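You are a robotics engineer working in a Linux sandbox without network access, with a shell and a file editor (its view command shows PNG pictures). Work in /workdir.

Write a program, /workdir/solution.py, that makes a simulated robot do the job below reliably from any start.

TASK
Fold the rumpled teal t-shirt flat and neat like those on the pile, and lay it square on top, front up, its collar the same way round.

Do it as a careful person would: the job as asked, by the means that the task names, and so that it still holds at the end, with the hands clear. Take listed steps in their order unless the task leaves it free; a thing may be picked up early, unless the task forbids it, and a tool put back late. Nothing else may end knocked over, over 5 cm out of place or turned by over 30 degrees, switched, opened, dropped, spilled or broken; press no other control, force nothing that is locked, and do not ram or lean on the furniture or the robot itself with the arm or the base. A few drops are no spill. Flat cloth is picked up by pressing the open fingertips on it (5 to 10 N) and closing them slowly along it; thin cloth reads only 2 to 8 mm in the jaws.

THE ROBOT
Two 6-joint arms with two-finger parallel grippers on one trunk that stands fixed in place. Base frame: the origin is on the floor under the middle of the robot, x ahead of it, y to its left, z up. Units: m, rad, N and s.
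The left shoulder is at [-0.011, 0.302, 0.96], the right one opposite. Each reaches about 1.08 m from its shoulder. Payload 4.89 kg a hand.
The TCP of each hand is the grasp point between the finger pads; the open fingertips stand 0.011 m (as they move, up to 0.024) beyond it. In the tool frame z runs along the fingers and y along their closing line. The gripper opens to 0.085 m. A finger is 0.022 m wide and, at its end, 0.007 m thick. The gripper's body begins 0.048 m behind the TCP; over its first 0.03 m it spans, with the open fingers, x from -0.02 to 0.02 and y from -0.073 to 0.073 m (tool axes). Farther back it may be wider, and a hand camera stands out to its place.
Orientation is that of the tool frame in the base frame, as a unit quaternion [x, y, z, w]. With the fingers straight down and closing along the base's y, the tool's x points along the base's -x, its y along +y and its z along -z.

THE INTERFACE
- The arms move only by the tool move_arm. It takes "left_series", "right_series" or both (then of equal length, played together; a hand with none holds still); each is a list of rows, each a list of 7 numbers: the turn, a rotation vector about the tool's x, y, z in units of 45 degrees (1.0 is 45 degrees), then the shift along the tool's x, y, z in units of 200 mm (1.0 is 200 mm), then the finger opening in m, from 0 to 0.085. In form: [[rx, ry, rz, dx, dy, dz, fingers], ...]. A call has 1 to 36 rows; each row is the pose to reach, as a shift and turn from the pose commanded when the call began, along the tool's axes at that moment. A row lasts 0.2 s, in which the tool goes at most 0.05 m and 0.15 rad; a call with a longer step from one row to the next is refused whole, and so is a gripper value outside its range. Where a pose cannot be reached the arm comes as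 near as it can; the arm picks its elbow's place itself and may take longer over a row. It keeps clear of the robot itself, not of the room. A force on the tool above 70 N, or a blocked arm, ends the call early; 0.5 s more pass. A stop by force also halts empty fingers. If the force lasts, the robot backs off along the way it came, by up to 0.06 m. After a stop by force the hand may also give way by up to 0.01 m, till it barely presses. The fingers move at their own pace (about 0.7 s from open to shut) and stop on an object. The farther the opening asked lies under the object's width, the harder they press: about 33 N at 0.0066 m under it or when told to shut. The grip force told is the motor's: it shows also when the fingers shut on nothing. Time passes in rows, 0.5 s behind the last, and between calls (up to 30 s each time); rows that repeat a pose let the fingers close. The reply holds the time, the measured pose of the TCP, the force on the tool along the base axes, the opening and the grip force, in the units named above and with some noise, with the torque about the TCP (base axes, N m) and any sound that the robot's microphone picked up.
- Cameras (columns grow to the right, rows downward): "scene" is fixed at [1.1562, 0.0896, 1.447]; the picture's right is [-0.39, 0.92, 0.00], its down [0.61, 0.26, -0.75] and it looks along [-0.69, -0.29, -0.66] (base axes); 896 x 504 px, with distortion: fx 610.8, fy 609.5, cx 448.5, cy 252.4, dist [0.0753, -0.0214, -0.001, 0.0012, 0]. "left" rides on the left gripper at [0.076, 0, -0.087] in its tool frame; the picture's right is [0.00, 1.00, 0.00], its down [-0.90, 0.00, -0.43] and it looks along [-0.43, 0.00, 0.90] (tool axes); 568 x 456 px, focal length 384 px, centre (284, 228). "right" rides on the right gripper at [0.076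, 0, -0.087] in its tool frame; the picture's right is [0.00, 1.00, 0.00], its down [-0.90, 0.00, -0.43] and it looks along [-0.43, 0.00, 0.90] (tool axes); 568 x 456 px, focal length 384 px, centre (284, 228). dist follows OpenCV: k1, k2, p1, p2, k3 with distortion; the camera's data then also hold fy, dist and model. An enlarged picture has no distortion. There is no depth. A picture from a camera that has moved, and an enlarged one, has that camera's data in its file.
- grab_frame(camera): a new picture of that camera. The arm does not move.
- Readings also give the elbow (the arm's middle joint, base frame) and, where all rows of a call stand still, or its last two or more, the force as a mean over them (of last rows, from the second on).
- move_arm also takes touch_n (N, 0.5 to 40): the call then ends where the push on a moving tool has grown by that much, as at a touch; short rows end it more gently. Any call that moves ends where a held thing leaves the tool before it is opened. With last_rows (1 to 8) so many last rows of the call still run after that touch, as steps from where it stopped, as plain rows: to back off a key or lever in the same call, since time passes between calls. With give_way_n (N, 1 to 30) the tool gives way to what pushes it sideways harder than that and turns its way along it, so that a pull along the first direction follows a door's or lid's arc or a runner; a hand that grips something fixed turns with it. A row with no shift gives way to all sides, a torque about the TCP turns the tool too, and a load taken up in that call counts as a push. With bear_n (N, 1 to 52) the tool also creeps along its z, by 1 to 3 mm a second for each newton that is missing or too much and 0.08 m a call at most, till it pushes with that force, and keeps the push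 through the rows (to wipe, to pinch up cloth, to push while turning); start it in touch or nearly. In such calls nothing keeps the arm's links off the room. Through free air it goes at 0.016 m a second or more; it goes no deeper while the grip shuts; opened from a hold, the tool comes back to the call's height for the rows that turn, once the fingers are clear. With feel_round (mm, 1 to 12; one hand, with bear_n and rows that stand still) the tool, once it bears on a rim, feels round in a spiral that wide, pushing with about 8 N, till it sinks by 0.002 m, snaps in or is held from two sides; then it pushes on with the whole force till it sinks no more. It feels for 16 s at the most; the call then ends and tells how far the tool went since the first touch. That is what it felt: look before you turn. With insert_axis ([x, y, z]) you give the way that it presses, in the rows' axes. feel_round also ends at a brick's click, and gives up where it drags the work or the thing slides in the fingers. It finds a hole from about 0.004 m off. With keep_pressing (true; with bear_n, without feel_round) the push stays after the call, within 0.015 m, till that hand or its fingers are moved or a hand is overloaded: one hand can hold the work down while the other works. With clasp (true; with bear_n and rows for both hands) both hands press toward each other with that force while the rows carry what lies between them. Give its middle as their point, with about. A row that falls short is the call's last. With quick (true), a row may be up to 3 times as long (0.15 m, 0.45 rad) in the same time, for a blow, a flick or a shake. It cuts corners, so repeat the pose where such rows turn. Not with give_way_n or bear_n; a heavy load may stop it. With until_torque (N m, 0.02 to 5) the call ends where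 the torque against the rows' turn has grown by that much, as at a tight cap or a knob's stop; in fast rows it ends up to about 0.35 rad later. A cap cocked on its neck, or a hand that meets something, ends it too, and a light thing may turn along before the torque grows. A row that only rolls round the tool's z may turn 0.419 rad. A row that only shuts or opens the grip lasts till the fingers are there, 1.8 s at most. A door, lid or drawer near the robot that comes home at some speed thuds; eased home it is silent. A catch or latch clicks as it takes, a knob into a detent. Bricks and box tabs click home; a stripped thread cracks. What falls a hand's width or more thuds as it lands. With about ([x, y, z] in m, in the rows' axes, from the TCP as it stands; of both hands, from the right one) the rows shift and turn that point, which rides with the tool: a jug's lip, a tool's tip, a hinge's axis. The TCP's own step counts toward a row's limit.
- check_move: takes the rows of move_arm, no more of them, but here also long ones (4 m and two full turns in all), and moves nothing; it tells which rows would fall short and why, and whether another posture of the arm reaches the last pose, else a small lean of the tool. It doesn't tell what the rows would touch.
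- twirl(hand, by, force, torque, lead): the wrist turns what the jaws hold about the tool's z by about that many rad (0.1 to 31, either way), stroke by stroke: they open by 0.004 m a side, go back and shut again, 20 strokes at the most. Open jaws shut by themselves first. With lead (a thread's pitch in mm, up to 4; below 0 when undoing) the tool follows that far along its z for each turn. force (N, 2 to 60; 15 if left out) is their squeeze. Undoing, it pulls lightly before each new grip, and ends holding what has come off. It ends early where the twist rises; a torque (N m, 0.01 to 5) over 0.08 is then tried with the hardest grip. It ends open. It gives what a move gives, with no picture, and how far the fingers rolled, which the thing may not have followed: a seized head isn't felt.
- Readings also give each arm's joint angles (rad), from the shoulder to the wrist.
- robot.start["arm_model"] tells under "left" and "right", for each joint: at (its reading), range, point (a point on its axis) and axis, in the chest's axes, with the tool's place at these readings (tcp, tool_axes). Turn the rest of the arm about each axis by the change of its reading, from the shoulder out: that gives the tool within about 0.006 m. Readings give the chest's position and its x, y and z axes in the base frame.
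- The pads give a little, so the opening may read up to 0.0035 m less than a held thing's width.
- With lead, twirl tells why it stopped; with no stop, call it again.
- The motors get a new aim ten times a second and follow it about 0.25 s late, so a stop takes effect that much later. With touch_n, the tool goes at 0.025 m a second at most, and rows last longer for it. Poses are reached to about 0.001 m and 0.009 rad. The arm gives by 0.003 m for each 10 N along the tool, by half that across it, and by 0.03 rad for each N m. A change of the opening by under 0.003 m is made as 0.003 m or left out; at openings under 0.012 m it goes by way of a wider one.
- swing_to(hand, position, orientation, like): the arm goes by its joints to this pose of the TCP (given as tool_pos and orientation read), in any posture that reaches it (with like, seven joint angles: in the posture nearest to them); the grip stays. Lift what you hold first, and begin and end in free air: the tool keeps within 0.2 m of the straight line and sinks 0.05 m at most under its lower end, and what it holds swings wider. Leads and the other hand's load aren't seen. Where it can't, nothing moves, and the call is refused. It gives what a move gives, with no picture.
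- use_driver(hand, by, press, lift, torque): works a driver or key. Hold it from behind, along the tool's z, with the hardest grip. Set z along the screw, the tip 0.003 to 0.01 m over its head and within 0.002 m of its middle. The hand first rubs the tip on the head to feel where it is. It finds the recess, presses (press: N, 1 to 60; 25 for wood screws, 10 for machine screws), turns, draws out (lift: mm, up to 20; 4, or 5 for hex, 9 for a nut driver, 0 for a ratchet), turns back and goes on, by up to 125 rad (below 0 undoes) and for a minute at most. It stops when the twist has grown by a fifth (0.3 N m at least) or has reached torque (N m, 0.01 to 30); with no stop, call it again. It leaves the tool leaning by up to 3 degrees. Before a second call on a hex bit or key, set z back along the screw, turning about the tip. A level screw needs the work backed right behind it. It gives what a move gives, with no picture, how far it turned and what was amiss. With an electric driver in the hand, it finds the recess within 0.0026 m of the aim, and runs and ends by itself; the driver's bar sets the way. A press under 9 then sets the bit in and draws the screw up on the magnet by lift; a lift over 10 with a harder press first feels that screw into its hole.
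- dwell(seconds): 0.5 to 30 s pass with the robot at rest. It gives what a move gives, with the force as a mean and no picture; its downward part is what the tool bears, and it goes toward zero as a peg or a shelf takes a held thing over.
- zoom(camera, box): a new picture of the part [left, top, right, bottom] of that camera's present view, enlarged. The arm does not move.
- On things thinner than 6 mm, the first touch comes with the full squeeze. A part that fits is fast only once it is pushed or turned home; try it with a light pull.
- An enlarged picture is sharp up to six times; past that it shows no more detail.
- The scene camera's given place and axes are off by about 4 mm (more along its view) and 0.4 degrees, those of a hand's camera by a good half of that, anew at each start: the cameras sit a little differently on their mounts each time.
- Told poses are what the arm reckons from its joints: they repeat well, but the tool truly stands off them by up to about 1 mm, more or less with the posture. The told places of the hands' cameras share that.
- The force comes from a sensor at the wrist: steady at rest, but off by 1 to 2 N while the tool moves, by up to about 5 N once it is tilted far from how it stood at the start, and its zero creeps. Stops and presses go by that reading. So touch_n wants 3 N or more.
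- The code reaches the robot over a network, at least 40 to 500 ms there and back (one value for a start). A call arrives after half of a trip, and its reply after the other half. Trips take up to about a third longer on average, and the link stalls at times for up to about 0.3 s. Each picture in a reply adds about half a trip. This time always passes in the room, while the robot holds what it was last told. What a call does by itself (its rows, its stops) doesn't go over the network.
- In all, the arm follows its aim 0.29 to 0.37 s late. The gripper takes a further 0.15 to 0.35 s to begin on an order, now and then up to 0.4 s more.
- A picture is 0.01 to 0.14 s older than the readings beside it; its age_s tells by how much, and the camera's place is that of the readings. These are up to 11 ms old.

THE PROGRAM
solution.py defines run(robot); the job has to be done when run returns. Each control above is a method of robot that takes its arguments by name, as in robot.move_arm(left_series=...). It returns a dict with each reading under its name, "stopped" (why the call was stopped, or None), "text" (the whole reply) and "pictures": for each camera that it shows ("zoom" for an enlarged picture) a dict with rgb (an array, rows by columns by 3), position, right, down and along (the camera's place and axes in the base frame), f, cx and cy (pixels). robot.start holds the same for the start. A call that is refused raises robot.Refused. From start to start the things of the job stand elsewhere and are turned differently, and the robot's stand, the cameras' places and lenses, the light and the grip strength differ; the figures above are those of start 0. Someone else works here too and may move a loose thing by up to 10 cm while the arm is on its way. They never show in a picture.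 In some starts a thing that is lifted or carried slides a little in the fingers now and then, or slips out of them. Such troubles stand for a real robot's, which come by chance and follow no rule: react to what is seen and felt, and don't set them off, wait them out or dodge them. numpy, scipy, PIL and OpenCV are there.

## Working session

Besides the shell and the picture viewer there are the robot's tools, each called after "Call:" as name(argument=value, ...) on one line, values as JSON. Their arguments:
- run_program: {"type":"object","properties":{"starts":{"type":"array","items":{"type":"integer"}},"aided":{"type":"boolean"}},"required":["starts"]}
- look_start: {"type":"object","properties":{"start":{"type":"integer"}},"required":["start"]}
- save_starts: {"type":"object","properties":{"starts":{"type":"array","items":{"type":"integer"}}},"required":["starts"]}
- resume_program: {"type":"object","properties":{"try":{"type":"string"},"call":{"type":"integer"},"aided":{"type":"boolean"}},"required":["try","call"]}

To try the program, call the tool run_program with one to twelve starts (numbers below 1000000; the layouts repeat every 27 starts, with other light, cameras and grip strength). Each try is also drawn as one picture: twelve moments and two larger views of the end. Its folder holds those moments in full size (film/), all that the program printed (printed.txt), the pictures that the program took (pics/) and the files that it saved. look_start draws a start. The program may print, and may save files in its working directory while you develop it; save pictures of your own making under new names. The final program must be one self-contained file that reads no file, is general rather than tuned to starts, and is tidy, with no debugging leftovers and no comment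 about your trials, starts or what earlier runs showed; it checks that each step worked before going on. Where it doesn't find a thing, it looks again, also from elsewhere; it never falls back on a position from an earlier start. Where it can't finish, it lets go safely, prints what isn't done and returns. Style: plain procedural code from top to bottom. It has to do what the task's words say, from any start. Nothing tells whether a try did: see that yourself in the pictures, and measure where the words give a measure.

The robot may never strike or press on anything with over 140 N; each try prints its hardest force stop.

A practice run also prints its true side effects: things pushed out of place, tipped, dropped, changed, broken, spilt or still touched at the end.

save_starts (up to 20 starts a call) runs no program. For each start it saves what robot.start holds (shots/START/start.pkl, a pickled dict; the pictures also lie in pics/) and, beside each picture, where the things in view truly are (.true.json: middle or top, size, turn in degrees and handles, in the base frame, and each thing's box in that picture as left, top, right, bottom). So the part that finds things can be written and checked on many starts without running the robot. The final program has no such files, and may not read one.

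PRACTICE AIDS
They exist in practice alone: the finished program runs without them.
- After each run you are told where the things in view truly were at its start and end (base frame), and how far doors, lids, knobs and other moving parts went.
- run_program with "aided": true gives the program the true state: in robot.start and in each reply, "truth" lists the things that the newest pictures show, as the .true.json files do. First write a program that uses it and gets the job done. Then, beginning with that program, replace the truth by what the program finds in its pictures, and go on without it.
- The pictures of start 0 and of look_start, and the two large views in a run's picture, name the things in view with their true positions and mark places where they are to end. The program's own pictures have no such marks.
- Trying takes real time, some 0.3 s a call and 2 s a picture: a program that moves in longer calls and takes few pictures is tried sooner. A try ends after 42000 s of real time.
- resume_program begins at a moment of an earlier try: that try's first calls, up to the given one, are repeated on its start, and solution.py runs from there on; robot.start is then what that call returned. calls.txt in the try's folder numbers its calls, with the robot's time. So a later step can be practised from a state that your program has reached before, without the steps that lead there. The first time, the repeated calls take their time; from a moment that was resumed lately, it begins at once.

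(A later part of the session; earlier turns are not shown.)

```bash
cd /workdir && cat src/10_head.py src/20_arms.py src/30_sight.py
```

```text
"""Unfold a rumpled t-shirt with two arms, fold it and lay it on the pile."""
import cv2
import numpy as np
from numpy.linalg import norm
from scipy import ndimage
from scipy.spatial.transform import Rotation

SIDE = {'left': 1, 'right': -1}
OTHER = {'left': 'right', 'right': 'left'}
UP = np.array([0.0, 0.0, 1.0])
QUARTER = np.pi / 2
TIP = 0.022                              # shut fingertips beyond the TCP
CAMERA = np.array([0.076, 0.0, -0.087])  # hand camera in the tool frame
CAMERA_PITCH = 0.445                     # between its view and the fingers
GIVE = 0.0003                            # of the arm, in m for each N
WIDE = 0.085                             # the fingers' full opening
SLOW, BRISK, FAST = 0.043, 0.07, 0.125    # m in a row

READ = {}   # newest readings
AIMED = {}  # pose last asked of each hand
GRIP = {}   # opening last asked of each hand
ROOM = {}   # table: top, edge (near side), back, wall (right side)
PILE = {}   # middle, facing (toward the collar), size, height, print (its place on the top shirt), side (its right edge), home (while it is slid aside)
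SQUINT = {}  # by how many pixels each hand camera looks beside its told axis


class Trouble(Exception):
    """A step did not work out."""


# ---------------------------------------------------------------- arms

def pose(hand):
    return np.array(READ[hand + '_tool_pos']), Rotation.from_quat(READ[hand + '_orientation']).as_matrix()


def fingertip(hand):
    p, axes = pose(hand)
    return p + TIP * axes[:, 2]


def heading(angle):
    return np.stack([np.cos(angle), np.sin(angle)], -1)


def bearing(v):
    return np.arctan2(v[..., 1], v[..., 0])


def wrap(angle, period=2 * np.pi):
    return (angle + period / 2) % period - period / 2


def above(xy, height):
    return np.array([xy[0], xy[1], ROOM['top'] + height])


def arm_base(hand):
    return np.array([0.06, 0.42 * SIDE[hand], 0.0]) + READ['chest position']


def tool_axes(yaw, lean):
    """Axes of a hand turned by yaw whose fingers lean from straight down along the vector lean (rad)."""
    lean = np.atleast_2d(lean)
    tilt = Rotation.from_rotvec(np.stack([lean[:, 1], -lean[:, 0], 0 * lean[:, 0]], -1))
    spin = Rotation.from_rotvec(np.reshape(yaw, (-1, 1)) * UP)
    return tilt.as_matrix() @ spin.as_matrix() * [-1, 1, -1]


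def tool_pose(tip, yaw, lean):
    axes = tool_axes(yaw, lean)[0]
    return tip - TIP * axes[:, 2], axes


def lean_of(axes):
    return np.arccos(np.clip(-axes[2, 2], -1, 1)) * heading(bearing(axes[:, 2]))


GIRTH = np.array([0.075, 0.06, 0.06, 0.06, 0.07, 0.06, 0.045, 0.045, 0.045, 0.055, 0.055, 0.055, 0.045, 0.045, 0.035, 0.03])


def skeleton(hand, tip, yaw, lean):
    """Balls of radius GIRTH along the arm for each yaw and lean, and how far (m) each posture is out of bounds."""
    axes = tool_axes(yaw, lean)
    base, along = arm_base(hand), axes[:, :, 2]
    wrist = tip - (0.242 + TIP) * along
    out = np.maximum(np.hypot(*(wrist - base)[:, :2].T), 0.14)
    swing = bearing(wrist - base) + SIDE[hand] * np.arcsin(0.134 / out)
    ahead = np.column_stack([heading(swing), 0 * swing])
    aside = np.cross(UP, ahead)
    inward = -SIDE[hand] * aside
    link = np.cross(along, aside)
    squareness = norm(link, axis=1)
    knuckle = wrist - 0.1 * link / (squareness[:, None] + 1e-9)
    cuff = knuckle - 0.134 * inward
    span = norm(cuff - base, axis=1)
    rise = np.arctan2(cuff[:, 2] - base[2], ((cuff - base) * ahead).sum(1))
    rise += np.arccos(np.clip((0.425 ** 2 + span ** 2 - 0.392 ** 2) / (0.85 * span), -1, 1))
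    upper = 0.425 * (np.cos(rise)[:, None] * ahead + np.sin(rise)[:, None] * UP)
    camera = tip - TIP * along + axes @ CAMERA
    balls = np.stack([base + 0.138 * inward + k * upper for k in np.linspace(0, 1, 5)]
                     + [cuff + k * (base + upper - cuff) for k in np.linspace(1, 0, 5)]
                     + [knuckle, wrist, wrist + 0.08 * along, wrist + 0.16 * along, tip - 0.04 * along, camera], 1)
    lowest = np.minimum.reduce([camera[:, 2] - 0.042, cuff[:, 2] - 0.09,
                                tip[2] - 0.07 * along[:, 2] - 0.065 * abs(axes[:, 2, 1]) - 0.005])
    roll = np.arctan2((np.cross(link, axes[:, :, 0]) * along).sum(1), -(link * axes[:, :, 0]).sum(1))
    roll = yaw - swing + wrap(roll - yaw + swing)
    excess = [0.1 * (abs(roll) - 2.9), span - 0.806, 0.24 - span, 0.3 - out, 0.3 * (0.45 - squareness), ROOM['top'] - lowest,
              ROOM['wall'] + 0.03 - (balls[:, :, 1] - GIRTH).min(1), (balls[:, :, 0] + GIRTH).max(1) + 0.03 - ROOM['back']]
    return balls, np.maximum(excess, 0).sum(0)


def crowding(balls, other):
    """How far (m) each posture comes inside the margin round the other arm."""
    square = (balls ** 2).sum(-1)[..., None] + (other ** 2).sum(-1) - 2 * balls @ other.T
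    gap = np.sqrt(np.maximum(square, 0)) - GIRTH[:, None] - GIRTH
    return np.maximum(0.035 - gap.min((1, 2)), 0)


def square_grid(half, step):
    ticks = np.arange(-half, half + step / 2, step)
    return np.stack(np.meshgrid(ticks, ticks), -1).reshape(-1, 2)


def choose_leans(aims, now):
    """Lean the hands in aims {hand: (tip, yaw, liked lean)} as near to the liked as reach, walls and the other arm allow.

    now holds (tip, yaw, lean) of both hands before; returns the same after, and how far it stays out of bounds.
    """
    new = {hand: (*aims.get(hand, state)[:2], state[2]) for hand, state in now.items()}
    balls = {hand: skeleton(hand, *state)[0][0] for hand, state in new.items()}
    faults = {}
    for grid in square_grid(1.2, 0.2), square_grid(0.3, 0.075), square_grid(0.06, 0.02):
        for hand, (tip, yaw, liked) in aims.items():
            leans = np.vstack([new[hand][2] + grid, liked])
            mine, fault = skeleton(hand, tip, yaw, leans)
            fault += crowding(mine, balls[OTHER[hand]])
            best = np.argmin(((leans - liked) ** 2).sum(1) + 100 * fault)
            new[hand], balls[hand], faults[hand] = (tip, yaw, leans[best]), mine[best], fault[best]
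    return new, max(faults.values())


def stance(hands=SIDE):
    """(fingertip, yaw, lean) of the hands as they were last aimed."""
    states = {}
    for hand in hands:
        (p, axes), joints = AIMED[hand], READ[hand + '_joint angles']
        lean = lean_of(axes)
        about = SIDE[hand] * (joints[6] - joints[0])
        yaw = bearing(tool_axes(0, lean)[0].T @ axes[:, 0] * [1, -1, 1])
        states[hand] = p + TIP * axes[:, 2], about + wrap(yaw - about), lean
    return states


def play(robot, stops, pace=SLOW, settle=0, **options):
    """Move through stops, each {hand: (fingertip, yaw, lean)}, with the openings in GRIP. Returns why it stopped, or None."""
    now, rows = {hand: AIMED[hand] for hand in stops[0]}, []
    for stop in stops:
        new = {hand: tool_pose(*state) for hand, state in stop.items()}
        shift = {hand: new[hand][0] - now[hand][0] for hand in now}
        twist = {hand: Rotation.from_matrix(now[hand][1].T @ new[hand][1]).as_rotvec() for hand in now}
        count = int(max(max(norm(shift[hand]), norm(twist[hand]) / 3.1) for hand in now) / pace) + 1
        rows += [{hand: (p + k * shift[hand], axes @ Rotation.from_rotvec(k * twist[hand]).as_matrix())
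                  for hand, (p, axes) in now.items()} for k in np.arange(1, count + 1) / count]
        now = new
    rows += rows[-1:] * settle
    while rows:
        part, rows = rows[:36], rows[36:]
        series = {}
        for hand in now:
            start, frame = AIMED[hand]
            series[hand + '_series'] = [np.r_[Rotation.from_matrix(frame.T @ row[hand][1]).as_rotvec() / (np.pi / 4),
                                              frame.T @ (row[hand][0] - start) / 0.2, GRIP[hand]].tolist() for row in part]
        READ.update(robot.move_arm(**series, quick=pace > SLOW, **options))
        AIMED.update(part[-1])
        log_move(series, now, pace > SLOW, options)  #dev
        short = [hand for hand in now if norm(AIMED[hand][0] - pose(hand)[0]) > 0.02]
        AIMED.update({hand: pose(hand) for hand in now if READ['stopped'] or hand in short or hand + ' hand out of reach' in READ['text']})
        if READ['stopped'] or short:
            return READ['stopped'] or 'an arm fell short of its aim'
    return None


def plan(waypoints):
    """Stops for waypoints, each {hand: (fingertip[, yaw[, liked lean]])}, with more stops on the long legs."""
    now = last = stance()
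    stops = []
    for waypoint in waypoints:
        aims = {hand: (np.asarray(aim[0], float), aim[1] if len(aim) > 1 else last[hand][1],
                       np.asarray(aim[2] if len(aim) > 2 else (0, 0), float)) for hand, aim in waypoint.items()}
        count = int(max(max(norm(aims[hand][0] - last[hand][0]) / 0.245,
                            abs(aims[hand][1] - last[hand][1]) / 1.15) for hand in aims)) + 1
        for k in np.arange(1, count + 1) / count:
            now, fault = choose_leans({hand: tuple(a + k * (b - a) for a, b in zip(last[hand], aims[hand])) for hand in aims}, now)
            if fault > 0.004: log('   strained', {h: now[h][0] for h in aims}, round(fault, 3))  #dev
            stops.append({hand: now[hand] for hand in aims})
        last = aims
    return stops


def carry(robot, *waypoints, **options):
    stopped = play(robot, plan(waypoints), **options)
    if stopped:
        raise Trouble(stopped)


def skim(robot, *waypoints):
    """Move open fingers through waypoints that give the height of the lower fingertip."""
    play(robot, [{hand: (tip + 0.6 * GRIP[hand] * abs(tool_axes(yaw, lean)[0, 2, 1]) * UP, yaw, lean)
                  for hand, (tip, yaw, lean) in stop.items()} for stop in plan(waypoints)])


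def set_fingers(robot, hands, opening):
    GRIP.update(dict.fromkeys(hands, opening))
    play(robot, [stance(hands)])


def viewpoint(eye, pitch, yaw=0.0):
    """The aim that puts a hand's camera at eye, looking pitch ahead of straight down."""
    lean = (pitch - CAMERA_PITCH) * heading(yaw)
    return eye + tool_axes(yaw, lean)[0] @ (TIP * UP - CAMERA), yaw, lean


def raise_hands(hands, height):
    """A waypoint that takes those of the hands that are lower straight up to this height over the table."""
    return {hand: (np.r_[tip[:2], max(tip[2], ROOM['top'] + height)], yaw, lean)
            for hand, (tip, yaw, lean) in stance(hands).items()}


def park(robot, hand):
    carry(robot, raise_hands([hand], 0.15), {hand: (above([0.5, 0.1 + 0.42 * SIDE[hand]], 0.35), 0)}, pace=FAST)


def pinch_aims(spots, level=0.0):
    """Aims for spots {hand: (xy, yaw)} and their fault. The hands tilt only about their closing line, so both fingertips bear alike."""
    turns, tilts = (square_grid(0.72, 0.06) * [1.6, 1]).T
    unease = tilts ** 2 + turns ** 2
    options, balls = {}, {hand: skeleton(hand, *state)[0][0] for hand, state in stance().items()}
    for hand, (xy, yaw) in spots.items():
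        leans = tilts[:, None] * heading(yaw + turns)
        options[hand] = leans, *skeleton(hand, above(xy, level + 0.005), yaw + turns, leans)
    trials = []
    for first in spots:
        for seed in np.argsort(unease + 100 * options[first][2])[:200:40]:
            balls[first], aims, faults, costs = options[first][1][seed], {}, {}, {}
            for hand in 2 * sorted(spots, key=lambda hand: hand == first):
                leans, mine, fault = options[hand]
                fault = fault + crowding(mine, balls[OTHER[hand]])
                best = np.argmin(unease + 100 * fault)
                tip = above(spots[hand][0], level + 0.002 + 0.009 * abs(np.sin(tilts[best])))
                aims[hand], balls[hand] = (tip, spots[hand][1] + turns[best], leans[best]), mine[best]
                faults[hand], costs[hand] = fault[best], unease[best] + 100 * fault[best]
            trials.append((sum(costs.values()), aims, max(faults.values())))
    return min(trials, key=lambda trial: trial[0])[1:]


def pinch(robot, cloth, spots, opening=0.04, least=0.0012, level=0.0):
    """Press the open fingertips on a patch of cloth at spots {hand: (xy, yaw)} and shut them.

    A hand that then holds less than least opens again and tries deeper in the cloth.
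    """
    for attempt in range(3):
        aims, fault = pinch_aims(spots, level)
        log('pinch', *[np.r_[s[0], s[1], aims[h][1]] for h, s in spots.items()], round(fault, 3))  #dev
        if fault > 0.028:
            raise Trouble('the cloth lies out of reach')

        def over(rise):
            return {hand: (tip + rise * UP, yaw, lean) for hand, (tip, yaw, lean) in aims.items()}

        if attempt:
            set_fingers(robot, aims, opening)
        GRIP.update(dict.fromkeys(aims, opening))
        approach = [] if attempt else plan([over(0.13)]) + [over(0.045)]
        stopped = play(robot, approach + [over(rise) for rise in (0.015, 0.004, 0)], FAST)
        if stopped:
            raise Trouble(stopped)
        GRIP.update(dict.fromkeys(aims, 0.0))
        ease = {hand: np.clip(GIVE * (READ[hand + '_force'][2] - 6 - 2 * attempt), -0.002, 0.006) for hand in aims}
        play(robot, [{hand: over(ease[hand])[hand] for hand in aims}])
        if any(READ[hand + '_gripper_width'] > 0.009 for hand in aims):
            set_fingers(robot, aims, 0.0)
        spots = {hand: (xy + 0.005 * heading(bearing(cloth['middle'] - xy)), yaw)
                 for hand, (xy, yaw) in spots.items() if READ[hand + '_gripper_width'] < least}
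        if not spots:
            return
        opening += 0.01
    check_hold(spots)


def holding(hand):
    return GRIP[hand] == 0 and READ[hand + '_gripper_width'] > 0.0008


def check_hold(hands):
    if not all(holding(hand) for hand in hands):
        raise Trouble('the cloth is not in the fingers')

# ---------------------------------------------------------------- sight

CELL = 0.002
MAP_X, MAP_Y = np.arange(0.05, 1.45, CELL), np.arange(-0.9, 0.9, CELL)


def cell_xy(cells):
    return np.asarray(cells) * CELL + [MAP_X[0], MAP_Y[0]]


def xy_cell(xy):
    cells = np.rint((np.asarray(xy) - [MAP_X[0], MAP_Y[0]]) / CELL).astype(int)
    return tuple(np.moveaxis(np.clip(cells, 0, [len(MAP_X) - 1, len(MAP_Y) - 1]), -1, 0))


def disc(radius):
    size = 2 * round(radius / CELL) + 1
    return cv2.getStructuringElement(cv2.MORPH_ELLIPSE, (size, size))


def shoot(robot, hand):
    reply = robot.grab_frame(camera=hand)
    if hand == 'right': log_truth(reply, hand)  #dev
    return reply['pictures'][hand]


def develop(shot, hand):
    """Add to a hand camera's picture what is teal in it and what the open fingers leave in sight."""
    rgb = cv2.GaussianBlur(shot['rgb'].astype(np.float32), (0, 0), 0.8)
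    excess = rgb[..., 1] - rgb[..., 0]
    teal = (excess > 0.19 * (rgb[..., 1] + rgb[..., 0])) & (excess > 8)
    rows, columns = np.indices(teal.shape)
    clear = (rows < shot['cy'] + 0.1 * shot['f']) | (abs(columns - shot['cx']) < 0.31 * shot['f'])
    centre = np.array([shot['cx'], shot['cy']]) - 0.5 + SQUINT[hand]
    frame = np.array([shot['right'], shot['down'], shot['along']])
    lens = np.array([[shot['f'], 0, centre[0]], [0, shot['f'], centre[1]], [0, 0, 1]])
    return {'rgb': rgb, 'teal': teal & clear, 'clear': clear, 'eye': np.array(shot['position']), 'matrix': lens @ frame}


def on_level(view, layer, z):
    """A layer of a view, drawn on the map as if all of it lay at height z."""
    warp = view['matrix'] @ np.column_stack([[CELL, 0, 0], [0, CELL, 0], [MAP_X[0], MAP_Y[0], z] - view['eye']])[:, [1, 0, 2]]
    return cv2.warpPerspective(view[layer].astype(np.float32), warp, (len(MAP_Y), len(MAP_X)),
                               flags=cv2.INTER_LINEAR | cv2.WARP_INVERSE_MAP)


def patches(views, z, left_end=1.0):
    """The teal patches on the map, largest first, with the holes that a print makes and the outline that is cut from view."""
    teal = sum((on_level(view, 'teal', z) > 0.45).astype(np.uint8) for view in views)
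    seen = sum((on_level(view, 'clear', z) > 0.55).astype(np.uint8) for view in views)
    mask = cv2.morphologyEx(((teal > 0) & (teal >= seen) & (MAP_Y < left_end)).astype(np.uint8), cv2.MORPH_OPEN, disc(0.002))
    unseen = cv2.dilate((seen == 0).astype(np.uint8), disc(0.004))
    found = []
    for contour in cv2.findContours(mask, cv2.RETR_EXTERNAL, cv2.CHAIN_APPROX_NONE)[0]:
        area = cv2.contourArea(contour) * CELL ** 2
        if area > 0.008:
            cells = cv2.drawContours(np.zeros_like(mask), [contour], 0, 1, -1)
            rim = contour[:, 0, ::-1]
            found.append({'cells': cells, 'area': area, 'outline': cell_xy(rim), 'middle': middle_of(cells),
                          'print': cv2.morphologyEx(cells & ~mask, cv2.MORPH_OPEN, disc(0.006)),
                          'cut': unseen[tuple(rim.T)].sum() * CELL})
    return sorted(found, key=lambda patch: -patch['area'])


def middle_of(cells):
    moments = cv2.moments(cells, True)
    return cell_xy([moments['m01'] / moments['m00'], moments['m10'] / moments['m00']])


def squint_between(one, other, z):
    """A camera's pointing error in pixels, from two views straight down from one spot, half a turn apart."""
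    both = (on_level(one, 'clear', z) > 0.9) & (on_level(other, 'clear', z) > 0.9)
    first, second = (cv2.GaussianBlur(on_level(view, 'teal', z), (0, 0), 2) for view in (one, other))
    rim = np.argwhere((cv2.erode(both.astype(np.uint8), np.ones((31, 31))) > 0) & (abs(first - 0.5) < 0.45))[::3]
    if len(rim) < 100:
        return None
    shift = np.zeros(2)
    for grid in square_grid(12, 2), square_grid(1.5, 0.25):
        there = ndimage.map_coordinates(second, (rim + (shift + grid)[:, None]).T, order=1)
        misfit = abs(there.T - first[tuple(rim.T)]).mean(1)
        shift = shift + grid[np.argmin(misfit)]
    if misfit.min() > 0.08:
        return None
    below = [0, 0, z - other['eye'][2]]
    seen, meant = other['matrix'] @ (below + np.r_[shift * CELL / 2, 0]), other['matrix'] @ below
    return seen[:2] / seen[2] - meant[:2] / meant[2]


def first_seam(colour, start, direction):
    """Going from a row of a colour map, the first row where the colour changes all along it."""
    change = np.ma.masked_invalid(colour[4:] - colour[:-4])
    seam = np.pad(abs(np.ma.median(change, 1)).max(1).filled(0) * (change[..., 0].count(1) > 8), 2)[start::direction]
    first = np.argmax(seam > min(0.06, 0.8 * seam.max()))
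    return start + direction * (first + np.argmax(seam[first:first + 4]))


def table_bounds(view, inside):
    """Where the table's plain top ends, going out from a point on it: the near edge, the back and the right side."""
    view['bare'] = view['clear'] & (cv2.dilate(view['teal'].astype(np.uint8), np.ones((25, 25))) == 0)
    colour = np.log(on_level(view, 'rgb', ROOM['top']) + 10)
    colour[on_level(view, 'bare', ROOM['top']) < 0.99] = np.nan
    row, column = xy_cell(inside)
    near, far = (first_seam(colour[:, column - 40:column + 200:4], row, direction) for direction in (-1, 1))
    side = first_seam(colour[near + 10:far - 10:4].swapaxes(0, 1), column, -1)
    return {'edge': MAP_X[near], 'back': MAP_X[far], 'wall': MAP_Y[side]}
```

```bash
cd /workdir && cat src/40_shapes.py src/50_room.py; cat dev/final.sh dev/build.sh; cat dev/devlog.py
```

```text
# ---------------------------------------------------------------- shapes

# Half the outline of the spread shirt: (toward the hem, to the side) from the middle between the collar's tips.
COLLAR_TIP, SHOULDER, SLEEVE_TIP, HEM_CORNER = np.array([[0, 0.074], [0.062, 0.208], [0.162, 0.36], [0.67, 0.24]])
NECK = np.array([[0.023, 0], [0.021, 0.025], [0.014, 0.052], COLLAR_TIP, [0.021, 0.096], [0.036, 0.14]])
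MIRROR = np.array([1, -1])
ALL_ROUND = np.arange(-np.pi, np.pi, 0.08)


def dots(*lines, spacing=0.008):
    """Evenly spaced points along polylines."""
    return np.vstack([np.linspace(a, b, int(norm(np.subtract(b, a)) / spacing) + 1, endpoint=False)
                      for line in lines for a, b in zip(line, line[1:])])


def place(frame, points):
    """Points of a frame (origin, angle) in the base frame."""
    origin, angle = frame
    return origin + np.asarray(points) @ heading(np.array([angle, angle + QUARTER]))


def local(frame, points):
    origin, angle = frame
    return (points - origin) @ heading(np.array([angle, angle + QUARTER])).T


def fit(patch, pattern, angles, near=None, anchor=NECK[0]):
    """The frame in which a part of the shirt's outline, with anchor on it, best matches a patch's, and the mean distance left."""
    rim = np.ones_like(patch['cells'])
    rim[xy_cell(patch['outline'])] = 0
    distance = np.minimum(cv2.distanceTransform(rim, cv2.DIST_L2, 5) * CELL, 0.02)
    inner = pattern[::4] + 0.03 * heading(bearing((0.33, 0) - pattern[::4]))
    tips = patch['outline'][::2]
    if near is not None:
        tips = tips[np.argsort(norm(tips - near, axis=1))[:24]]

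    def best_at(angle, tips):
        origins = tips - place((0, angle), anchor)
        misfits = distance[xy_cell(origins[:, None] + place((0, angle), pattern))].mean(1)
        misfits += 0.01 * (1 - covers(patch, origins[:, None] + place((0, angle), inner)).mean(1))
        return (origins[np.argmin(misfits)], angle), misfits.min()

    rough = sorted((best_at(angle, tips) for angle in angles), key=lambda trial: trial[1])[:8]
    return min((best_at(frame[1] + turn, place(frame, anchor) + square_grid(0.008, 0.002))
                for frame, _ in rough for turn in np.linspace(-0.05, 0.05, 9)), key=lambda trial: trial[1])


def covers(patch, points):
    return patch['cells'][xy_cell(points)] > 0


def edge_point(patch, start, angle, reach=0.3):
    """The last point of a patch on a ray."""
    ray = start + np.arange(0, reach, CELL / 2)[:, None] * heading(angle)
    return ray[np.flatnonzero(np.r_[True, covers(patch, ray[1:])])[-1]]


def farthest(patch, angle, near=None, radius=0.08):
    """The point of the outline, or of its part round near, that lies farthest in a direction."""
    points = patch['outline']
    if near is not None:
        apart = norm(points - near, axis=1)
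        points = points[apart <= max(radius, apart.min())]
    return points[np.argmax(points @ heading(angle))]


def inward(patch, tip, depth):
    """The point that lies this deep in the cloth behind a tip of its outline."""
    around = tip + dots(*[[(0, 0), 0.04 * heading(angle)] for angle in np.arange(0, 6.28, 0.1)])
    return tip + depth * heading(bearing((around - tip)[covers(patch, around)].sum(0)))


def loose_ends(patch):
    """The narrow parts that stick out of a heap, largest first, each as its tip, its direction and its length."""
    body = cv2.morphologyEx(patch['cells'], cv2.MORPH_OPEN, disc(0.032))
    away = cv2.distanceTransform(1 - body, cv2.DIST_L2, 5) * patch['cells'] * CELL
    count, labels = cv2.connectedComponents((away > 0.003).astype(np.uint8))
    ends = []
    for label in np.argsort(-np.bincount(labels.ravel())[1:])[:4] + 1:
        cells = np.argwhere(labels == label)
        far = away[tuple(cells.T)]
        if len(cells) * CELL ** 2 > 1.5e-4:
            tip = cell_xy(cells[far > far.max() - 0.004].mean(0))
            ends.append((tip, bearing(tip - inward(patch, tip, 1)), far.max()))
    return ends


def oblong(patch, angle):
    """The rectangle round a patch, turned nearest to angle: its frame, its length and width, and how full it is."""
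    turned = np.radians(cv2.minAreaRect(patch['outline'].astype(np.float32))[2])
    angle += wrap(turned - angle, QUARTER)
    points = local((0, angle), patch['outline'])
    size = np.ptp(points, axis=0) + CELL
    return (place((0, angle), (points.min(0) + points.max(0)) / 2), angle), size, patch['area'] / size.prod()


def edge_line(patch, frame, stations, side):
    """A frame along the straight line that best follows a patch's edge on one side (+1 or -1) of a frame's first axis."""
    points = local(frame, np.array([edge_point(patch, place(frame, (u, 0)), frame[1] + side * QUARTER) for u in stations]))
    slope, offset = np.polyfit(*points.T, 1)
    return place(frame, (0, offset)), frame[1] + np.arctan(slope)


def shows_print(patch):
    return patch['print'].sum() * CELL ** 2 > 0.001


def collars(patch):
    """Each collar that shows on the right of the outline with a shoulder beside it: its frame and that shoulder's side (+1 or -1)."""
    found = []
    for side, end, worst in (1, (SHOULDER + SLEEVE_TIP) / 2, 0.0042), (-1, SHOULDER, 0.0033):
        pattern = dots(NECK[:4] * MIRROR, NECK, [NECK[-1], SHOULDER, end])
        collar, misfit = fit(patch, pattern * [1, side], np.arange(0.3, 2.0, 0.08))
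        log('   collar', side, collar[0], round(collar[1], 2), round(misfit, 4))  #dev
        if misfit < worst and covers(patch, place(collar, [(0.1, 0), (0.25, 0.1 * side)])).all():
            found.append((collar, side))
    return found


def seam_end(patch, collar, side, least=0.669):
    """The hem corner on one side of a collar, or None if it lies too close to it, as when it is rolled under or twisted."""
    corner = farthest(patch, collar[1] + side * np.pi / 4, place(collar, HEM_CORNER * [1, side]), 0.16)
    offset = local(collar, corner) * [1, side]
    log('   side', side, round(norm(offset - COLLAR_TIP), 3), offset)  #dev
    return corner if least < norm(offset - COLLAR_TIP) < 0.74 and abs(offset[1] - HEM_CORNER[1]) < 0.1 else None


def sleeve_tip(patch):
    """The corner nearest to the robot that has short edges on both sides, as the tip of a sleeve has."""
    corners = cv2.approxPolyDP(patch['outline'].astype(np.float32), 0.008, True)[:, 0]
    before, after = corners - np.roll(corners, 1, 0), np.roll(corners, -1, 0) - corners
    blunt = wrap(bearing(after) - bearing(before)) < 0.6
    broad = np.maximum(norm(before, axis=1), norm(after, axis=1)) > 0.2
    return corners[np.argmin(corners[:, 0] + blunt + 0.3 * broad)]


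def spread_hem(patch):
    """The left corner of a hem that lies spread out toward the robot, or None."""
    left, right = (farthest(patch, side * 1.5 * QUARTER) for side in (1, -1))
    hem, out = np.linspace(left, right, 12)[2:-2], 0.035 * heading(bearing(left - right) + QUARTER)
    straight = covers(patch, hem - out / 2).all() and not covers(patch, hem + out).any()
    return left if straight and abs(norm(left - right) - 0.46) < 0.06 else None


def near_half(patch):
    """The frames of body and collar if the shirt lies collar to the right with its near half spread out, else None."""
    pattern = dots(NECK, [NECK[-1], SHOULDER], [(0.33, 0.247), HEM_CORNER, (0.67, -0.08)], spacing=0.015)
    body, misfit = fit(patch, pattern, QUARTER + np.arange(-0.36, 0.37, 0.04))
    collar, collar_misfit = fit(patch, dots(NECK[:3] * MIRROR, NECK, [NECK[-1], (0.047, 0.172)]),
                                body[1] + np.arange(-0.2, 0.21, 0.05), place(body, NECK[0]))
    filled = covers(patch, place(body, square_grid(1, 0.2) * [0.27, 0.14] + [0.36, 0.06])).mean()
    if misfit < 0.0125: log('   near half', round(body[1], 2), round(misfit, 4), round(collar_misfit, 4), round(filled, 2))  #dev
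    spread = misfit < 0.0105 and collar_misfit < 0.005 and filled > 0.96
    return (body, collar) if spread and seam_end(patch, (collar[0], body[1]), 1) is not None else None


# ---------------------------------------------------------------- table and pile

def glance(robot, aims):
    """Take the open hands to aims and return what their cameras show."""
    GRIP.update(dict.fromkeys(aims, WIDE))
    low = [hand for hand in aims if fingertip(hand)[2] < ROOM['top'] + 0.1]
    carry(robot, *([raise_hands(aims, 0.13)] if low else []), aims, pace=FAST, settle=1)
    return {hand: shoot(robot, hand) for hand in aims}


def looks_folded(patch):
    size, filled = oblong(patch, 0)[1:]
    return shows_print(patch) and filled > 0.8 and size.min() > 0.18


def find_things(robot):
    """Rough patches of the pile and of the rumpled shirt, and the pictures in which they were found."""
    for x, left_y, right_y in (0.4, 0.42, -0.22), (0.55, 0.25, -0.15), (0.3, 0.6, -0.3):
        shots = glance(robot, {'left': viewpoint([x, left_y, ROOM['top'] + 0.72], 0.2),
                               'right': viewpoint([x, right_y, ROOM['top'] + 0.72], 0.2)})
        piles = [patch for patch in patches([develop(shots['left'], 'left')], ROOM['top']) if looks_folded(patch)]
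        heaps = [patch for patch in patches([develop(shots['right'], 'right')], ROOM['top'])
                 if piles and norm(patch['middle'] - piles[0]['middle']) > 0.25]
        if heaps:
            return piles[0], heaps[0], shots
    raise Trouble('the shirt and the pile were not both found')


def print_height(views):
    """The level at which two views agree on where the pile's print is."""
    rays = []
    for view in views:
        marks = [patch for patch in patches([view], ROOM['top']) if shows_print(patch)]
        if not marks:
            raise Trouble('the pile was lost from sight')
        rays.append(above(middle_of(max(marks, key=lambda patch: patch['print'].sum())['print']), 0) - view['eye'])
    reach = np.linalg.lstsq(np.column_stack([rays[0], -rays[1]]), views[1]['eye'] - views[0]['eye'], rcond=None)[0]
    if norm(views[0]['eye'] + reach[0] * rays[0] - views[1]['eye'] - reach[1] * rays[1]) > 0.012:
        raise Trouble('the pile moved while it was measured')
    return views[0]['eye'][2] + reach[0] * rays[0][2]


def feel_height(robot, spot, start):
    """The level at which the shut left fingers meet something at a spot, creeping down from the level start."""
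    GRIP['left'] = 0.0
    carry(robot, *[{'left': (np.r_[spot, start + rise], 0)} for rise in (0.08, 0.015, 0)], pace=FAST, settle=1)
    if not play(robot, plan([{'left': (np.r_[spot, start - 0.08], 0)}]), 0.0025, touch_n=3.5):
        raise Trouble('nothing was felt under the hand')
    level = fingertip('left')[2] - 0.002
    carry(robot, {'left': (np.r_[spot, level + 0.1], 0)}, pace=FAST)
    return level


def measure_room(robot):
    """True the hand cameras, measure the heights of pile and table and find the table's edges."""
    SQUINT.update(dict.fromkeys(SIDE, np.zeros(2)))
    ROOM.update(top=READ['chest position'][2] - 0.2, wall=-0.6, back=MAP_X[-1])
    pile, heap, first = find_things(robot)
    x, y = pile['middle']
    eyes = {'left': above([np.clip(x - 0.18, 0.52, 0.62), y - 0.13], 0.6), 'right': above([np.clip(x - 0.18, 0.52, 0.62), -0.2], 0.6)}
    turned = [glance(robot, {hand: viewpoint(eye, 0, yaw) for hand, eye in eyes.items()}) for yaw in (QUARTER, -QUARTER)]
    for hand in SIDE:
        squint = squint_between(*[develop(shots[hand], hand) for shots in turned], ROOM['top'])
        if squint is not None and norm(squint) < 7:
            SQUINT[hand] = squint
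    seen_top = print_height([develop(shots['left'], 'left') for shots in (first, turned[1])])
    log('squint', SQUINT, 'pile top', seen_top)  #dev

    nearer = np.clip(x - 0.15, 0.38, 0.54)
    overview = glance(robot, {'left': (above([x, y], 0.25), 0),
                              'right': viewpoint(above([nearer, -0.27], 0.7), np.arctan2(x + 0.12 - nearer, 0.7))})['right']
    ROOM['top'] = seen_top - 0.12
    pile_top = feel_height(robot, [x, y], seen_top + 0.027)
    bare = [max(x - 0.05, 0.5), (pile['outline'][:, 1].min() + heap['outline'][:, 1].max()) / 2]
    ROOM['top'] = feel_height(robot, bare, pile_top - 0.015)
    ROOM.update(table_bounds(develop(overview, 'right'), heap['middle']))
    PILE.update(height=pile_top - ROOM['top'], middle=pile['middle'], side=pile['outline'][:, 1].min())
    log('room', {k: round(v, 3) for k, v in ROOM.items()}, round(PILE['height'], 4))  #dev


def look_at_shirt(robot, height=0.004):
    """The shirt's patch as both hand cameras see it from above, taking its rim to be this high."""
    x = min(ROOM['edge'] + 0.14, 0.56)
    pitch = np.arctan2(ROOM['edge'] + 0.33 - x, 0.68)
    views, found = [], []
    for aside in 0, 0.08, -0.08:
        shots = glance(robot, {hand: viewpoint(above([x, ROOM['wall'] + 0.49 + 0.218 * side + aside], 0.68), pitch)
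                               for hand, side in SIDE.items()})
        views += [develop(shot, hand) for hand, shot in shots.items()]
        for patch in patches(views, ROOM['top'] + height):
            if patch['outline'][:, 1].max() > PILE['side'] + 0.1 and patch['outline'][:, 1].min() > PILE['side'] - 0.13:
                PILE['side'] = patch['outline'][:, 1].min()
        found = [patch for patch in patches(views, ROOM['top'] + height, PILE['side'] - 0.005) if patch['area'] > 0.02]
        if found and found[0]['cut'] < 0.01:
            break
    if not found:
        raise Trouble('the shirt is not on the table')
    log('look', round(found[0]['area'], 3), 'cut', round(found[0]['cut'], 2), len(views), 'print', round(found[0]['print'].sum() * 0.04))  #dev
    save_map(views, found[0])  #dev
    return found[0]


def look_at_pile(robot, height):
    """The patch of the pile and what lies on it, as the left camera sees it, taking its rim to be this high."""
    middle = PILE['middle']
    for rise in 0.58, 0.6, 0.68:
        x = np.clip(middle[0] - 0.03, 0.42, 1.22 - rise)
        shot = glance(robot, {'left': viewpoint(above([x, middle[1]], rise), np.arctan2(middle[0] + 0.02 - x, rise))})['left']
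        found = [patch for patch in patches([develop(shot, 'left')], ROOM['top'] + height) if patch['area'] > 0.04]
        if found:
            patch = min(found, key=lambda patch: norm(patch['middle'] - middle))
            middle = patch['middle']
            if patch['cut'] < 0.02:
                save_map([develop(shot, 'left')], patch, height)  #dev
                return patch
    raise Trouble('the pile is not in full view')


def measure_pile(robot):
    patch = look_at_pile(robot, PILE['height'] - 0.004)
    collar = fit(patch, dots(NECK[:5] * MIRROR, NECK[:5]), ALL_ROUND)[0]
    (middle, facing), size, _ = oblong(patch, bearing(collar[0] - patch['middle']))
    if not looks_folded(patch):
        raise Trouble('something covers the pile')
    log('pile', middle, round(facing, 3), size)  #dev
    mark = middle_of(patch['print'])
    if 'size' not in PILE:
        PILE.update(size=size, print=local((middle, facing), mark))
    PILE.update(middle=mark - place((0, facing), PILE['print']), facing=facing, side=patch['outline'][:, 1].min())
    log('   top shirt', PILE['middle'] - middle)  #dev


def survey(robot):
    for tries_left in 2, 1, 0:
        try:
            measure_room(robot)
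            return measure_pile(robot)
        except Trouble as trouble:
            log('TROUBLE', trouble)  #dev
            if not tries_left:
                raise
            print('Looking again:', trouble)


def push_pile(robot, distance, tilt):
    """Slide the pile to the left (or, below 0, to the right) with the open left fingers low on its side."""
    way = np.sign(distance)
    facing = PILE.setdefault('home', (PILE['middle'], PILE['facing']))[1]
    onward = heading(facing + way * QUARTER)

    def at(advance, height):
        spot = PILE['middle'] + (advance - PILE['size'][1] / 2 - 0.008) * onward
        return {'left': (above(spot, height), facing - way * QUARTER, tilt * onward)}

    GRIP['left'] = WIDE
    carry(robot, at(-0.05, 0.12), at(-0.04, 0.02), at(-0.035, 0), pace=FAST)
    carry(robot, at(-0.01, 0), at(0.005, 0), at(abs(distance) - 0.01, 0), at(abs(distance), 0), at(abs(distance), 0),
          at(abs(distance) - 0.04, 0), at(abs(distance) - 0.06, 0.11))
    PILE['middle'] = PILE['middle'] + abs(distance) * onward
    PILE['side'] += distance


def return_pile(robot):
    """If the pile has been slid aside, slide it back until it is seen in its place."""
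    if 'home' not in PILE:
        return
    for _ in range(3):
        push_pile(robot, -local(PILE['home'], PILE['middle'])[1], 0.3)
        patch = look_at_pile(robot, PILE['height'])
        (middle, facing), _, _ = oblong(patch, PILE['facing'])
        PILE.update(middle=middle, facing=facing, side=patch['outline'][:, 1].min())
        log('   back', middle - PILE['home'][0], round(facing - PILE['home'][1], 3))  #dev
        if abs(local(PILE['home'], middle)[1]) < 0.025:
            del PILE['home']
            return
    del PILE['home']
    raise Trouble('the pile did not slide back to its place')
#!/bin/bash
cd /workdir; cat src/*.py | grep -v '#dev$' | sed 's/DEV_ROUNDS/30/; s/ and DEV_HEAP//' > solution.py; python3 -m py_compile solution.py; python3 -m pyflakes solution.py 2>/dev/null; grep -n -i -e 'log(' -e dev_ -e save_map solution.py | grep -v np.log; wc -l solution.py
#!/bin/bash
cd /workdir; cat src/*.py dev/devlog.py > solution.py; [ -n "$1" ] && echo "$1" >> solution.py; python3 -m py_compile solution.py

import time, os, pickle
np.set_printoptions(precision=3, suppress=True, linewidth=200, legacy='1.25')
T0 = time.time()

def log(*a):
    with open('log.txt', 'a') as f:
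        print('[%5.0f %6.1f]' % (time.time() - T0, READ.get('clock', 0)), *a, file=f)

def log_move(series, path, quick, options):
    r = READ
    log('move', len(next(iter(series.values()))), 'q' if quick else '', options or '', (r['stopped'] or '')[:300],
        *[f"{h[0]} {fingertip(h)} ln{lean_of(pose(h)[1]).round(2)} off{np.rint(1000*(r[h + '_tool_pos']-AIMED[h][0])).astype(int)}{1000*Rotation.from_matrix(AIMED[h][1].T@pose(h)[1]).magnitude():.0f} F{r[h + '_force']} w{r[h + '_gripper_width']} g{r[h + '_gripper_force']}" for h in path],
        [l[:150] for l in r['text'].split('\n') if not l.startswith(('left_', 'right_', 'chest', 'clock', 'left joints', 'right joints', 'stopped', 'stops so'))] or '')

TRUTH = {}
def log_truth(r, tag=''):
    for t in r.get('truth') or []:
        if 'own_corners' in t:
            TRUTH.update(t)
            log('truth', tag, t['own_corners'], t['neck'], t['lies_open'], t['top_z'])
            if t['neck'][2] > 0.77 and t['top_z'] < 0.86: log('corners', t['corners'])

def variant(tag):
    os.makedirs('/tmp/variants', exist_ok=True)
    for k in range(100):
        try:
            os.mkdir(f'/tmp/variants/{tag}_{k}')
            log('variant', k, time.time())
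            return k
        except FileExistsError:
            pass

DEV_ROUNDS, DEV_HEAP = 10, True
MAPS = []
def save_map(views, patch, height=0.004):
    z = ROOM['top'] + height
    w = [on_level(v, 'clear', z) for v in views]
    a = (sum(on_level(v, 'rgb', z) * k[..., None] for v, k in zip(views, w)) / (sum(w)[..., None] + 1e-6)).astype(np.uint8)[..., ::-1].copy()
    a[xy_cell(patch['outline'])] = (0, 0, 255)
    r0, c0 = xy_cell([ROOM['edge'] - 0.06, ROOM['wall'] - 0.02])
    MAPS.append((a, int(r0), int(c0))); write_map()

def write_map():
    a, r0, c0 = MAPS[-1]
    cv2.imwrite('map%02d.jpg' % len(MAPS), a[r0:r0 + 350, c0:c0 + 650])

_pinch = globals().get('pinch')
def pinch(robot, cloth, spots, *a, **k):
    if MAPS:
        for h, (xy, yaw) in spots.items():
            e = [tuple(int(c) for c in xy_cell(xy + s * 0.02 * heading(yaw + QUARTER)))[::-1] for s in (-1, 1)]
            cv2.line(MAPS[-1][0], *e, (0, 255, 255) if h == 'left' else (255, 0, 255), 2)
        write_map()
    return _pinch(robot, cloth, spots, *a, **k)

def dev_checkpoint(stage, notes):
    log('=== stage', stage, notes)
    if stage >= DEV_UNTIL: raise DevStop()
    pickle.dump((stage, notes, ROOM, PILE, SQUINT, GRIP), open('ck_%06.1f.pkl' % READ['clock'], 'wb'))

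def dev_resume(robot, stage, notes):
    if robot.start['clock'] > 1:
        stage, notes, *dicts = pickle.load(open('/tmp/resume.pkl', 'rb'))
        for d, e in zip((ROOM, PILE, SQUINT, GRIP), dicts): d.update(e)
    return stage, notes

def profile(patch):
    P = local((PILE['middle'], PILE['facing']), patch['outline'])
    return np.array([P[:, 0].min(), P[:, 0].max()]), np.rint(1000 * np.array([[f(P[abs(P[:, 0] - u) < 0.03, 1]) for u in np.arange(-0.14, 0.13, 0.05)] for f in (np.min, np.max)])).astype(int).tolist()

def dev_hang():
    if TRUTH:
        l, r = fingertip('left'), fingertip('right')
        P = local(((l + r)[:2] / 2, bearing(l - r) - QUARTER), np.array(TRUTH['own_corners'][:2] + [TRUTH['neck']])[:, :2])
        log('   hang truth H1 H2 neck y', P[:, 1], 'x', P[:, 0], 'drop', round(l[2] - TRUTH['neck'][2], 3), [lean_of(pose(h)[1]).round(2) for h in SIDE])

def dev_final(robot):
    m = PILE['middle']
    glance(robot, {'right': (above([max(m[0] - 0.03, 0.42), m[1] - 0.42], 0.12), QUARTER, (0, 0.8))})

def dev_left(robot):
    m = PILE['middle']
    glance(robot, {'left': (above([max(m[0] - 0.03, 0.42), m[1] + 0.36], 0.17), -QUARTER, (0, -0.6))})

class DevStop(Exception): pass
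DEV_UNTIL = 9
def dev_setup(k): pass
_run = run
def run(robot):
    dev_setup(variant('v'))
    try: _run(robot)
    except DevStop: pass
```

```bash
cd /workdir && cat dev/centre.py | head -60; python3 dev/centre.py 042 045; for d in runs/042_* runs/045_*; do echo $d $(grep -h '   strip' $d/log.txt | tail -1 | sed 's/.*width/width/') '|' $(grep -h '   packet' $d/log.txt | tail -1 | sed 's/.*\] [0-9.]* \[/[/') '|' $(grep -h 'stacked' $d/log.txt | sed 's/.*stacked \(\[[^]]*\]\).*/\1/'); done
```

```text
import re,sys,glob,numpy as np
num=lambda s:[float(x) for x in re.findall(r'-?\d+\.?\d*(?:e-?\d+)?',s)]
rows=[]
for pat in sys.argv[1:]:
  for d in sorted(glob.glob(f'runs/{pat}_start*')):
    L=[l.split(']',1)[1].strip() for l in open(d+'/log.txt')]
    try:
        i=[k for k,l in enumerate(L) if l.startswith('stacked')][0]
        last=lambda key,e=i:[l for l in L[:e] if l.startswith(key)][-1]
        edge=num(last('room'))[-1]; room=num(last('room'))
        half=num(last('far edge'))[1]; st=num(last('strip')); pk=num(last('packet')); tr=num(last('truth')); pile=num(last('pile ['))
        s0=num(L[i]); t1=num([l for l in L[i:] if l.startswith('truth')][0])
        lo,hi=np.array(s0[5:11]),np.array(s0[11:17])
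        dx=t1[12]-pile[0]; ny=t1[13]-pile[1]-dx*pile[2]
        w=[float(x) for x in re.findall(r' w(0\.\d+)',[l for l in L[:i] if l.startswith('move') and re.search(r' w0\.0[01]',l)][-1])]
        print(d[5:].ljust(14),'edge %.2f half %.3f width %.3f taper %.3f | packet neck-mid %.3f ang %.3f W %.3f | grips'%(room[3],half,st[6],st[7],tr[12]-pk[0],pk[2]-1.571,pk[4]),w,'| neck y %.3f  edges %d %d  neck-edge centre %.3f'%(ny,lo.min(),hi.max(),ny-(lo.min()+hi.max())/2000))
    except Exception as e: pass
042_start135   edge 0.60 half 0.124 width 0.228 taper -0.038 | packet neck-mid -0.013 ang 0.000 W 0.250 | grips [0.0055, 0.0061] | neck y -0.008  edges -153 149  neck-edge centre -0.006
042_start136   edge 0.59 half 0.121 width 0.228 taper -0.041 | packet neck-mid -0.007 ang -0.023 W 0.250 | grips [0.0076, 0.0059] | neck y 0.002  edges -144 161  neck-edge centre -0.007
042_start137   edge 0.45 half 0.115 width 0.229 taper -0.033 | packet neck-mid -0.012 ang -0.014 W 0.246 | grips [0.0047, 0.0065] | neck y -0.022  edges -149 142  neck-edge centre -0.019
042_start138   edge 0.30 half 0.117 width 0.232 taper -0.034 | packet neck-mid -0.008 ang -0.008 W 0.247 | grips [0.0072, 0.006] | neck y 0.022  edges -140 166  neck-edge centre 0.009
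042_start139   edge 0.40 half 0.111 width 0.238 taper -0.042 | packet neck-mid 0.003 ang 0.016 W 0.253 | grips [0.0063, 0.0063] | neck y -0.024  edges -153 142  neck-edge centre -0.018
042_start140   edge 0.59 half 0.113 width 0.225 taper -0.021 | packet neck-mid -0.011 ang -0.040 W 0.239 | grips [0.0073, 0.0053] | neck y -0.008  edges -145 141  neck-edge centre -0.006
042_start141   edge 0.55 half 0.125 width 0.232 taper -0.041 | packet neck-mid -0.012 ang -0.030 W 0.248 | grips [0.0064, 0.0048] | neck y -0.005  edges -145 156  neck-edge centre -0.011
042_start142   edge 0.20 half 0.115 width 0.235 taper -0.012 | packet neck-mid -0.007 ang -0.009 W 0.256 | grips [0.0088, 0.0031] | neck y 0.044  edges -143 160  neck-edge centre 0.035
042_start143   edge 0.59 half 0.115 width 0.233 taper -0.046 | packet neck-mid -0.007 ang -0.050 W 0.251 | grips [0.0072, 0.0065] | neck y -0.010  edges -152 152  neck-edge centre -0.010
042_start144   edge 0.29 half 0.128 width 0.241 taper -0.043 | packet neck-mid -0.010 ang -0.015 W 0.258 | grips [0.0068, 0.0061] | neck y -0.015  edges -163 149  neck-edge centre -0.008
042_start145   edge 0.50 half 0.134 width 0.229 taper -0.025 | packet neck-mid -0.009 ang 0.014 W 0.240 | grips [0.0055, 0.0055] | neck y -0.007  edges -150 147  neck-edge centre -0.005
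042_start146   edge 0.40 half 0.111 width 0.230 taper -0.030 | packet neck-mid -0.004 ang 0.027 W 0.252 | grips [0.0067, 0.0044] | neck y 0.013  edges -145 157  neck-edge centre 0.007
045_start147   edge 0.19 half 0.119 width 0.235 taper -0.041 | packet neck-mid -0.026 ang -0.007 W 0.254 | grips [0.0068, 0.0064] | neck y -0.007  edges -142 140  neck-edge centre -0.006
045_start148   edge 0.35 half 0.124 width 0.236 taper -0.028 | packet neck-mid -0.019 ang -0.014 W 0.264 | grips [0.0081, 0.0059] | neck y 0.011  edges -147 163  neck-edge centre 0.003
045_start149   edge 0.40 half 0.117 width 0.232 taper -0.044 | packet neck-mid 0.042 ang -0.008 W 0.250 | grips [0.0071, 0.0043] | neck y 0.000  edges -145 161  neck-edge centre -0.008
045_start150   edge 0.30 half 0.120 width 0.238 taper -0.053 | packet neck-mid -0.063 ang -0.024 W 0.255 | grips [0.0072, 0.0065] | neck y 0.009  edges -136 154  neck-edge centre -0.000
045_start151   edge 0.35 half 0.118 width 0.234 taper -0.061 | packet neck-mid -0.021 ang -0.027 W 0.260 | grips [0.0069, 0.006] | neck y -0.028  edges -156 137  neck-edge centre -0.018
045_start152   edge 0.40 half 0.115 width 0.230 taper -0.044 | packet neck-mid 0.037 ang 0.000 W 0.248 | grips [0.0076, 0.0065] | neck y -0.021  edges -155 141  neck-edge centre -0.014
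045_start153   edge 0.59 half 0.117 width 0.230 taper -0.040 | packet neck-mid 0.215 ang -0.008 W 0.246 | grips [0.0048, 0.0048] | neck y -0.019  edges -159 158  neck-edge centre -0.019
045_start154   edge 0.24 half 0.120 width 0.236 taper -0.029 | packet neck-mid -0.039 ang 0.000 W 0.254 | grips [0.0068, 0.0064] | neck y -0.003  edges -151 141  neck-edge centre 0.002
045_start155   edge 0.35 half 0.116 width 0.232 taper -0.050 | packet neck-mid -0.018 ang 0.000 W 0.254 | grips [0.0056, 0.0052] | neck y -0.028  edges -147 144  neck-edge centre -0.027
045_start156   edge 0.59 half 0.111 width 0.224 taper -0.034 | packet neck-mid 0.235 ang 0.009 W 0.242 | grips [0.0059, 0.0041] | neck y -0.008  edges -154 164  neck-edge centre -0.013
045_start157   edge 0.59 half 0.119 width 0.226 taper -0.028 | packet neck-mid 0.211 ang -0.023 W 0.241 | grips [0.0068, 0.0065] | neck y 0.006  edges -146 161  neck-edge centre -0.001
045_start159   edge 0.19 half 0.114 width 0.231 taper -0.019 | packet neck-mid -0.036 ang 0.007 W 0.251 | grips [0.0076, 0.0059] | neck y 0.010  edges -142 144  neck-edge centre 0.009
runs/042_start135 width 0.228 taper -0.038 | [0.334 0.25 ] 0.91 | [0.351 0.304] [0.35 0.3 ] [0.349 0.288] [0.349 0.288]
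runs/042_start136 width 0.228 taper -0.041 | [0.336 0.25 ] 0.89 | [0.353 0.307] [0.351 0.296] [0.351 0.293]
runs/042_start137 width 0.229 taper -0.033 | [0.346 0.246] 0.9 | [0.357 0.298] [0.363 0.286]
runs/042_start138 width 0.232 taper -0.034 | [0.349 0.247] 0.91 | [0.362 0.308] [0.362 0.302] [0.363 0.297] [0.362 0.297]
runs/042_start139 width 0.238 taper -0.042 | [0.349 0.253] 0.89 | [0.36 0.3 ] [0.36 0.296] [0.362 0.29 ]
runs/042_start140 width 0.225 taper -0.021 | [0.347 0.239] 0.9 | [0.355 0.288]
runs/042_start141 width 0.232 taper -0.041 | [0.345 0.248] 0.9 | [0.364 0.302] [0.362 0.296]
runs/042_start142 width 0.237 taper -0.055 | [0.344 0.261] 0.91 | [0.376 0.299] [0.374 0.297] [0.375 0.296] [0.375 0.296] [0.362 0.316] [0.362 0.3 ] [0.36 0.294]
runs/042_start143 width 0.233 taper -0.046 | [0.339 0.251] 0.91 | [0.35 0.306] [0.35 0.294]
runs/042_start144 width 0.241 taper -0.043 | [0.348 0.258] 0.91 | [0.368 0.314] [0.368 0.29 ] [0.368 0.287] [0.366 0.286]
runs/042_start145 width 0.229 taper -0.025 | [0.342 0.24 ] 0.91 | [0.362 0.3 ] [0.36 0.286]
runs/042_start146 width 0.23 taper -0.03 | [0.342 0.252] 0.89 | [0.359 0.303] [0.359 0.297] [0.359 0.294]
runs/045_start147 width 0.235 taper -0.041 | [0.353 0.254] 0.9 | [0.37 0.284]
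runs/045_start148 width 0.236 taper -0.028 | [0.349 0.264] 0.87 | [0.363 0.311] [0.365 0.297] [0.363 0.293] [0.363 0.292]
runs/045_start149 width 0.232 taper -0.044 | [0.34 0.25] 0.9 | [0.365 0.307] [0.363 0.302] [0.365 0.298] [0.365 0.295]
runs/045_start150 width 0.238 taper -0.053 | [0.335 0.255] 0.92 | [0.358 0.292] [0.36 0.288] [0.36 0.284]
runs/045_start151 width 0.234 taper -0.061 | [0.343 0.26 ] 0.88 | [0.368 0.294] [0.366 0.286]
runs/045_start152 width 0.23 taper -0.044 | [0.338 0.248] 0.9 | [0.357 0.297] [0.357 0.287]
runs/045_start153 width 0.23 taper -0.04 | [0.342 0.246] 0.91 | [0.347 0.32 ] [0.345 0.305] [0.347 0.296] [0.346 0.294]
runs/045_start154 width 0.236 taper -0.029 | [0.348 0.254] 0.92 | [0.37 0.293] [0.369 0.289]
runs/045_start155 width 0.231 taper -0.05 | [0.338 0.251] 0.9 | [0.354 0.292] [0.354 0.285] [0.352 0.283] [0.353 0.276]
runs/045_start156 width 0.224 taper -0.034 | [0.344 0.242] 0.9 | [0.361 0.319] [0.362 0.302] [0.36 0.296] [0.361 0.297]
runs/045_start157 width 0.226 taper -0.028 | [0.339 0.241] 0.91 | [0.348 0.309] [0.349 0.294] [0.347 0.292] [0.348 0.289]
runs/045_start159 width 0.231 taper -0.019 | [0.347 0.251] 0.91 | [0.369 0.289]
```

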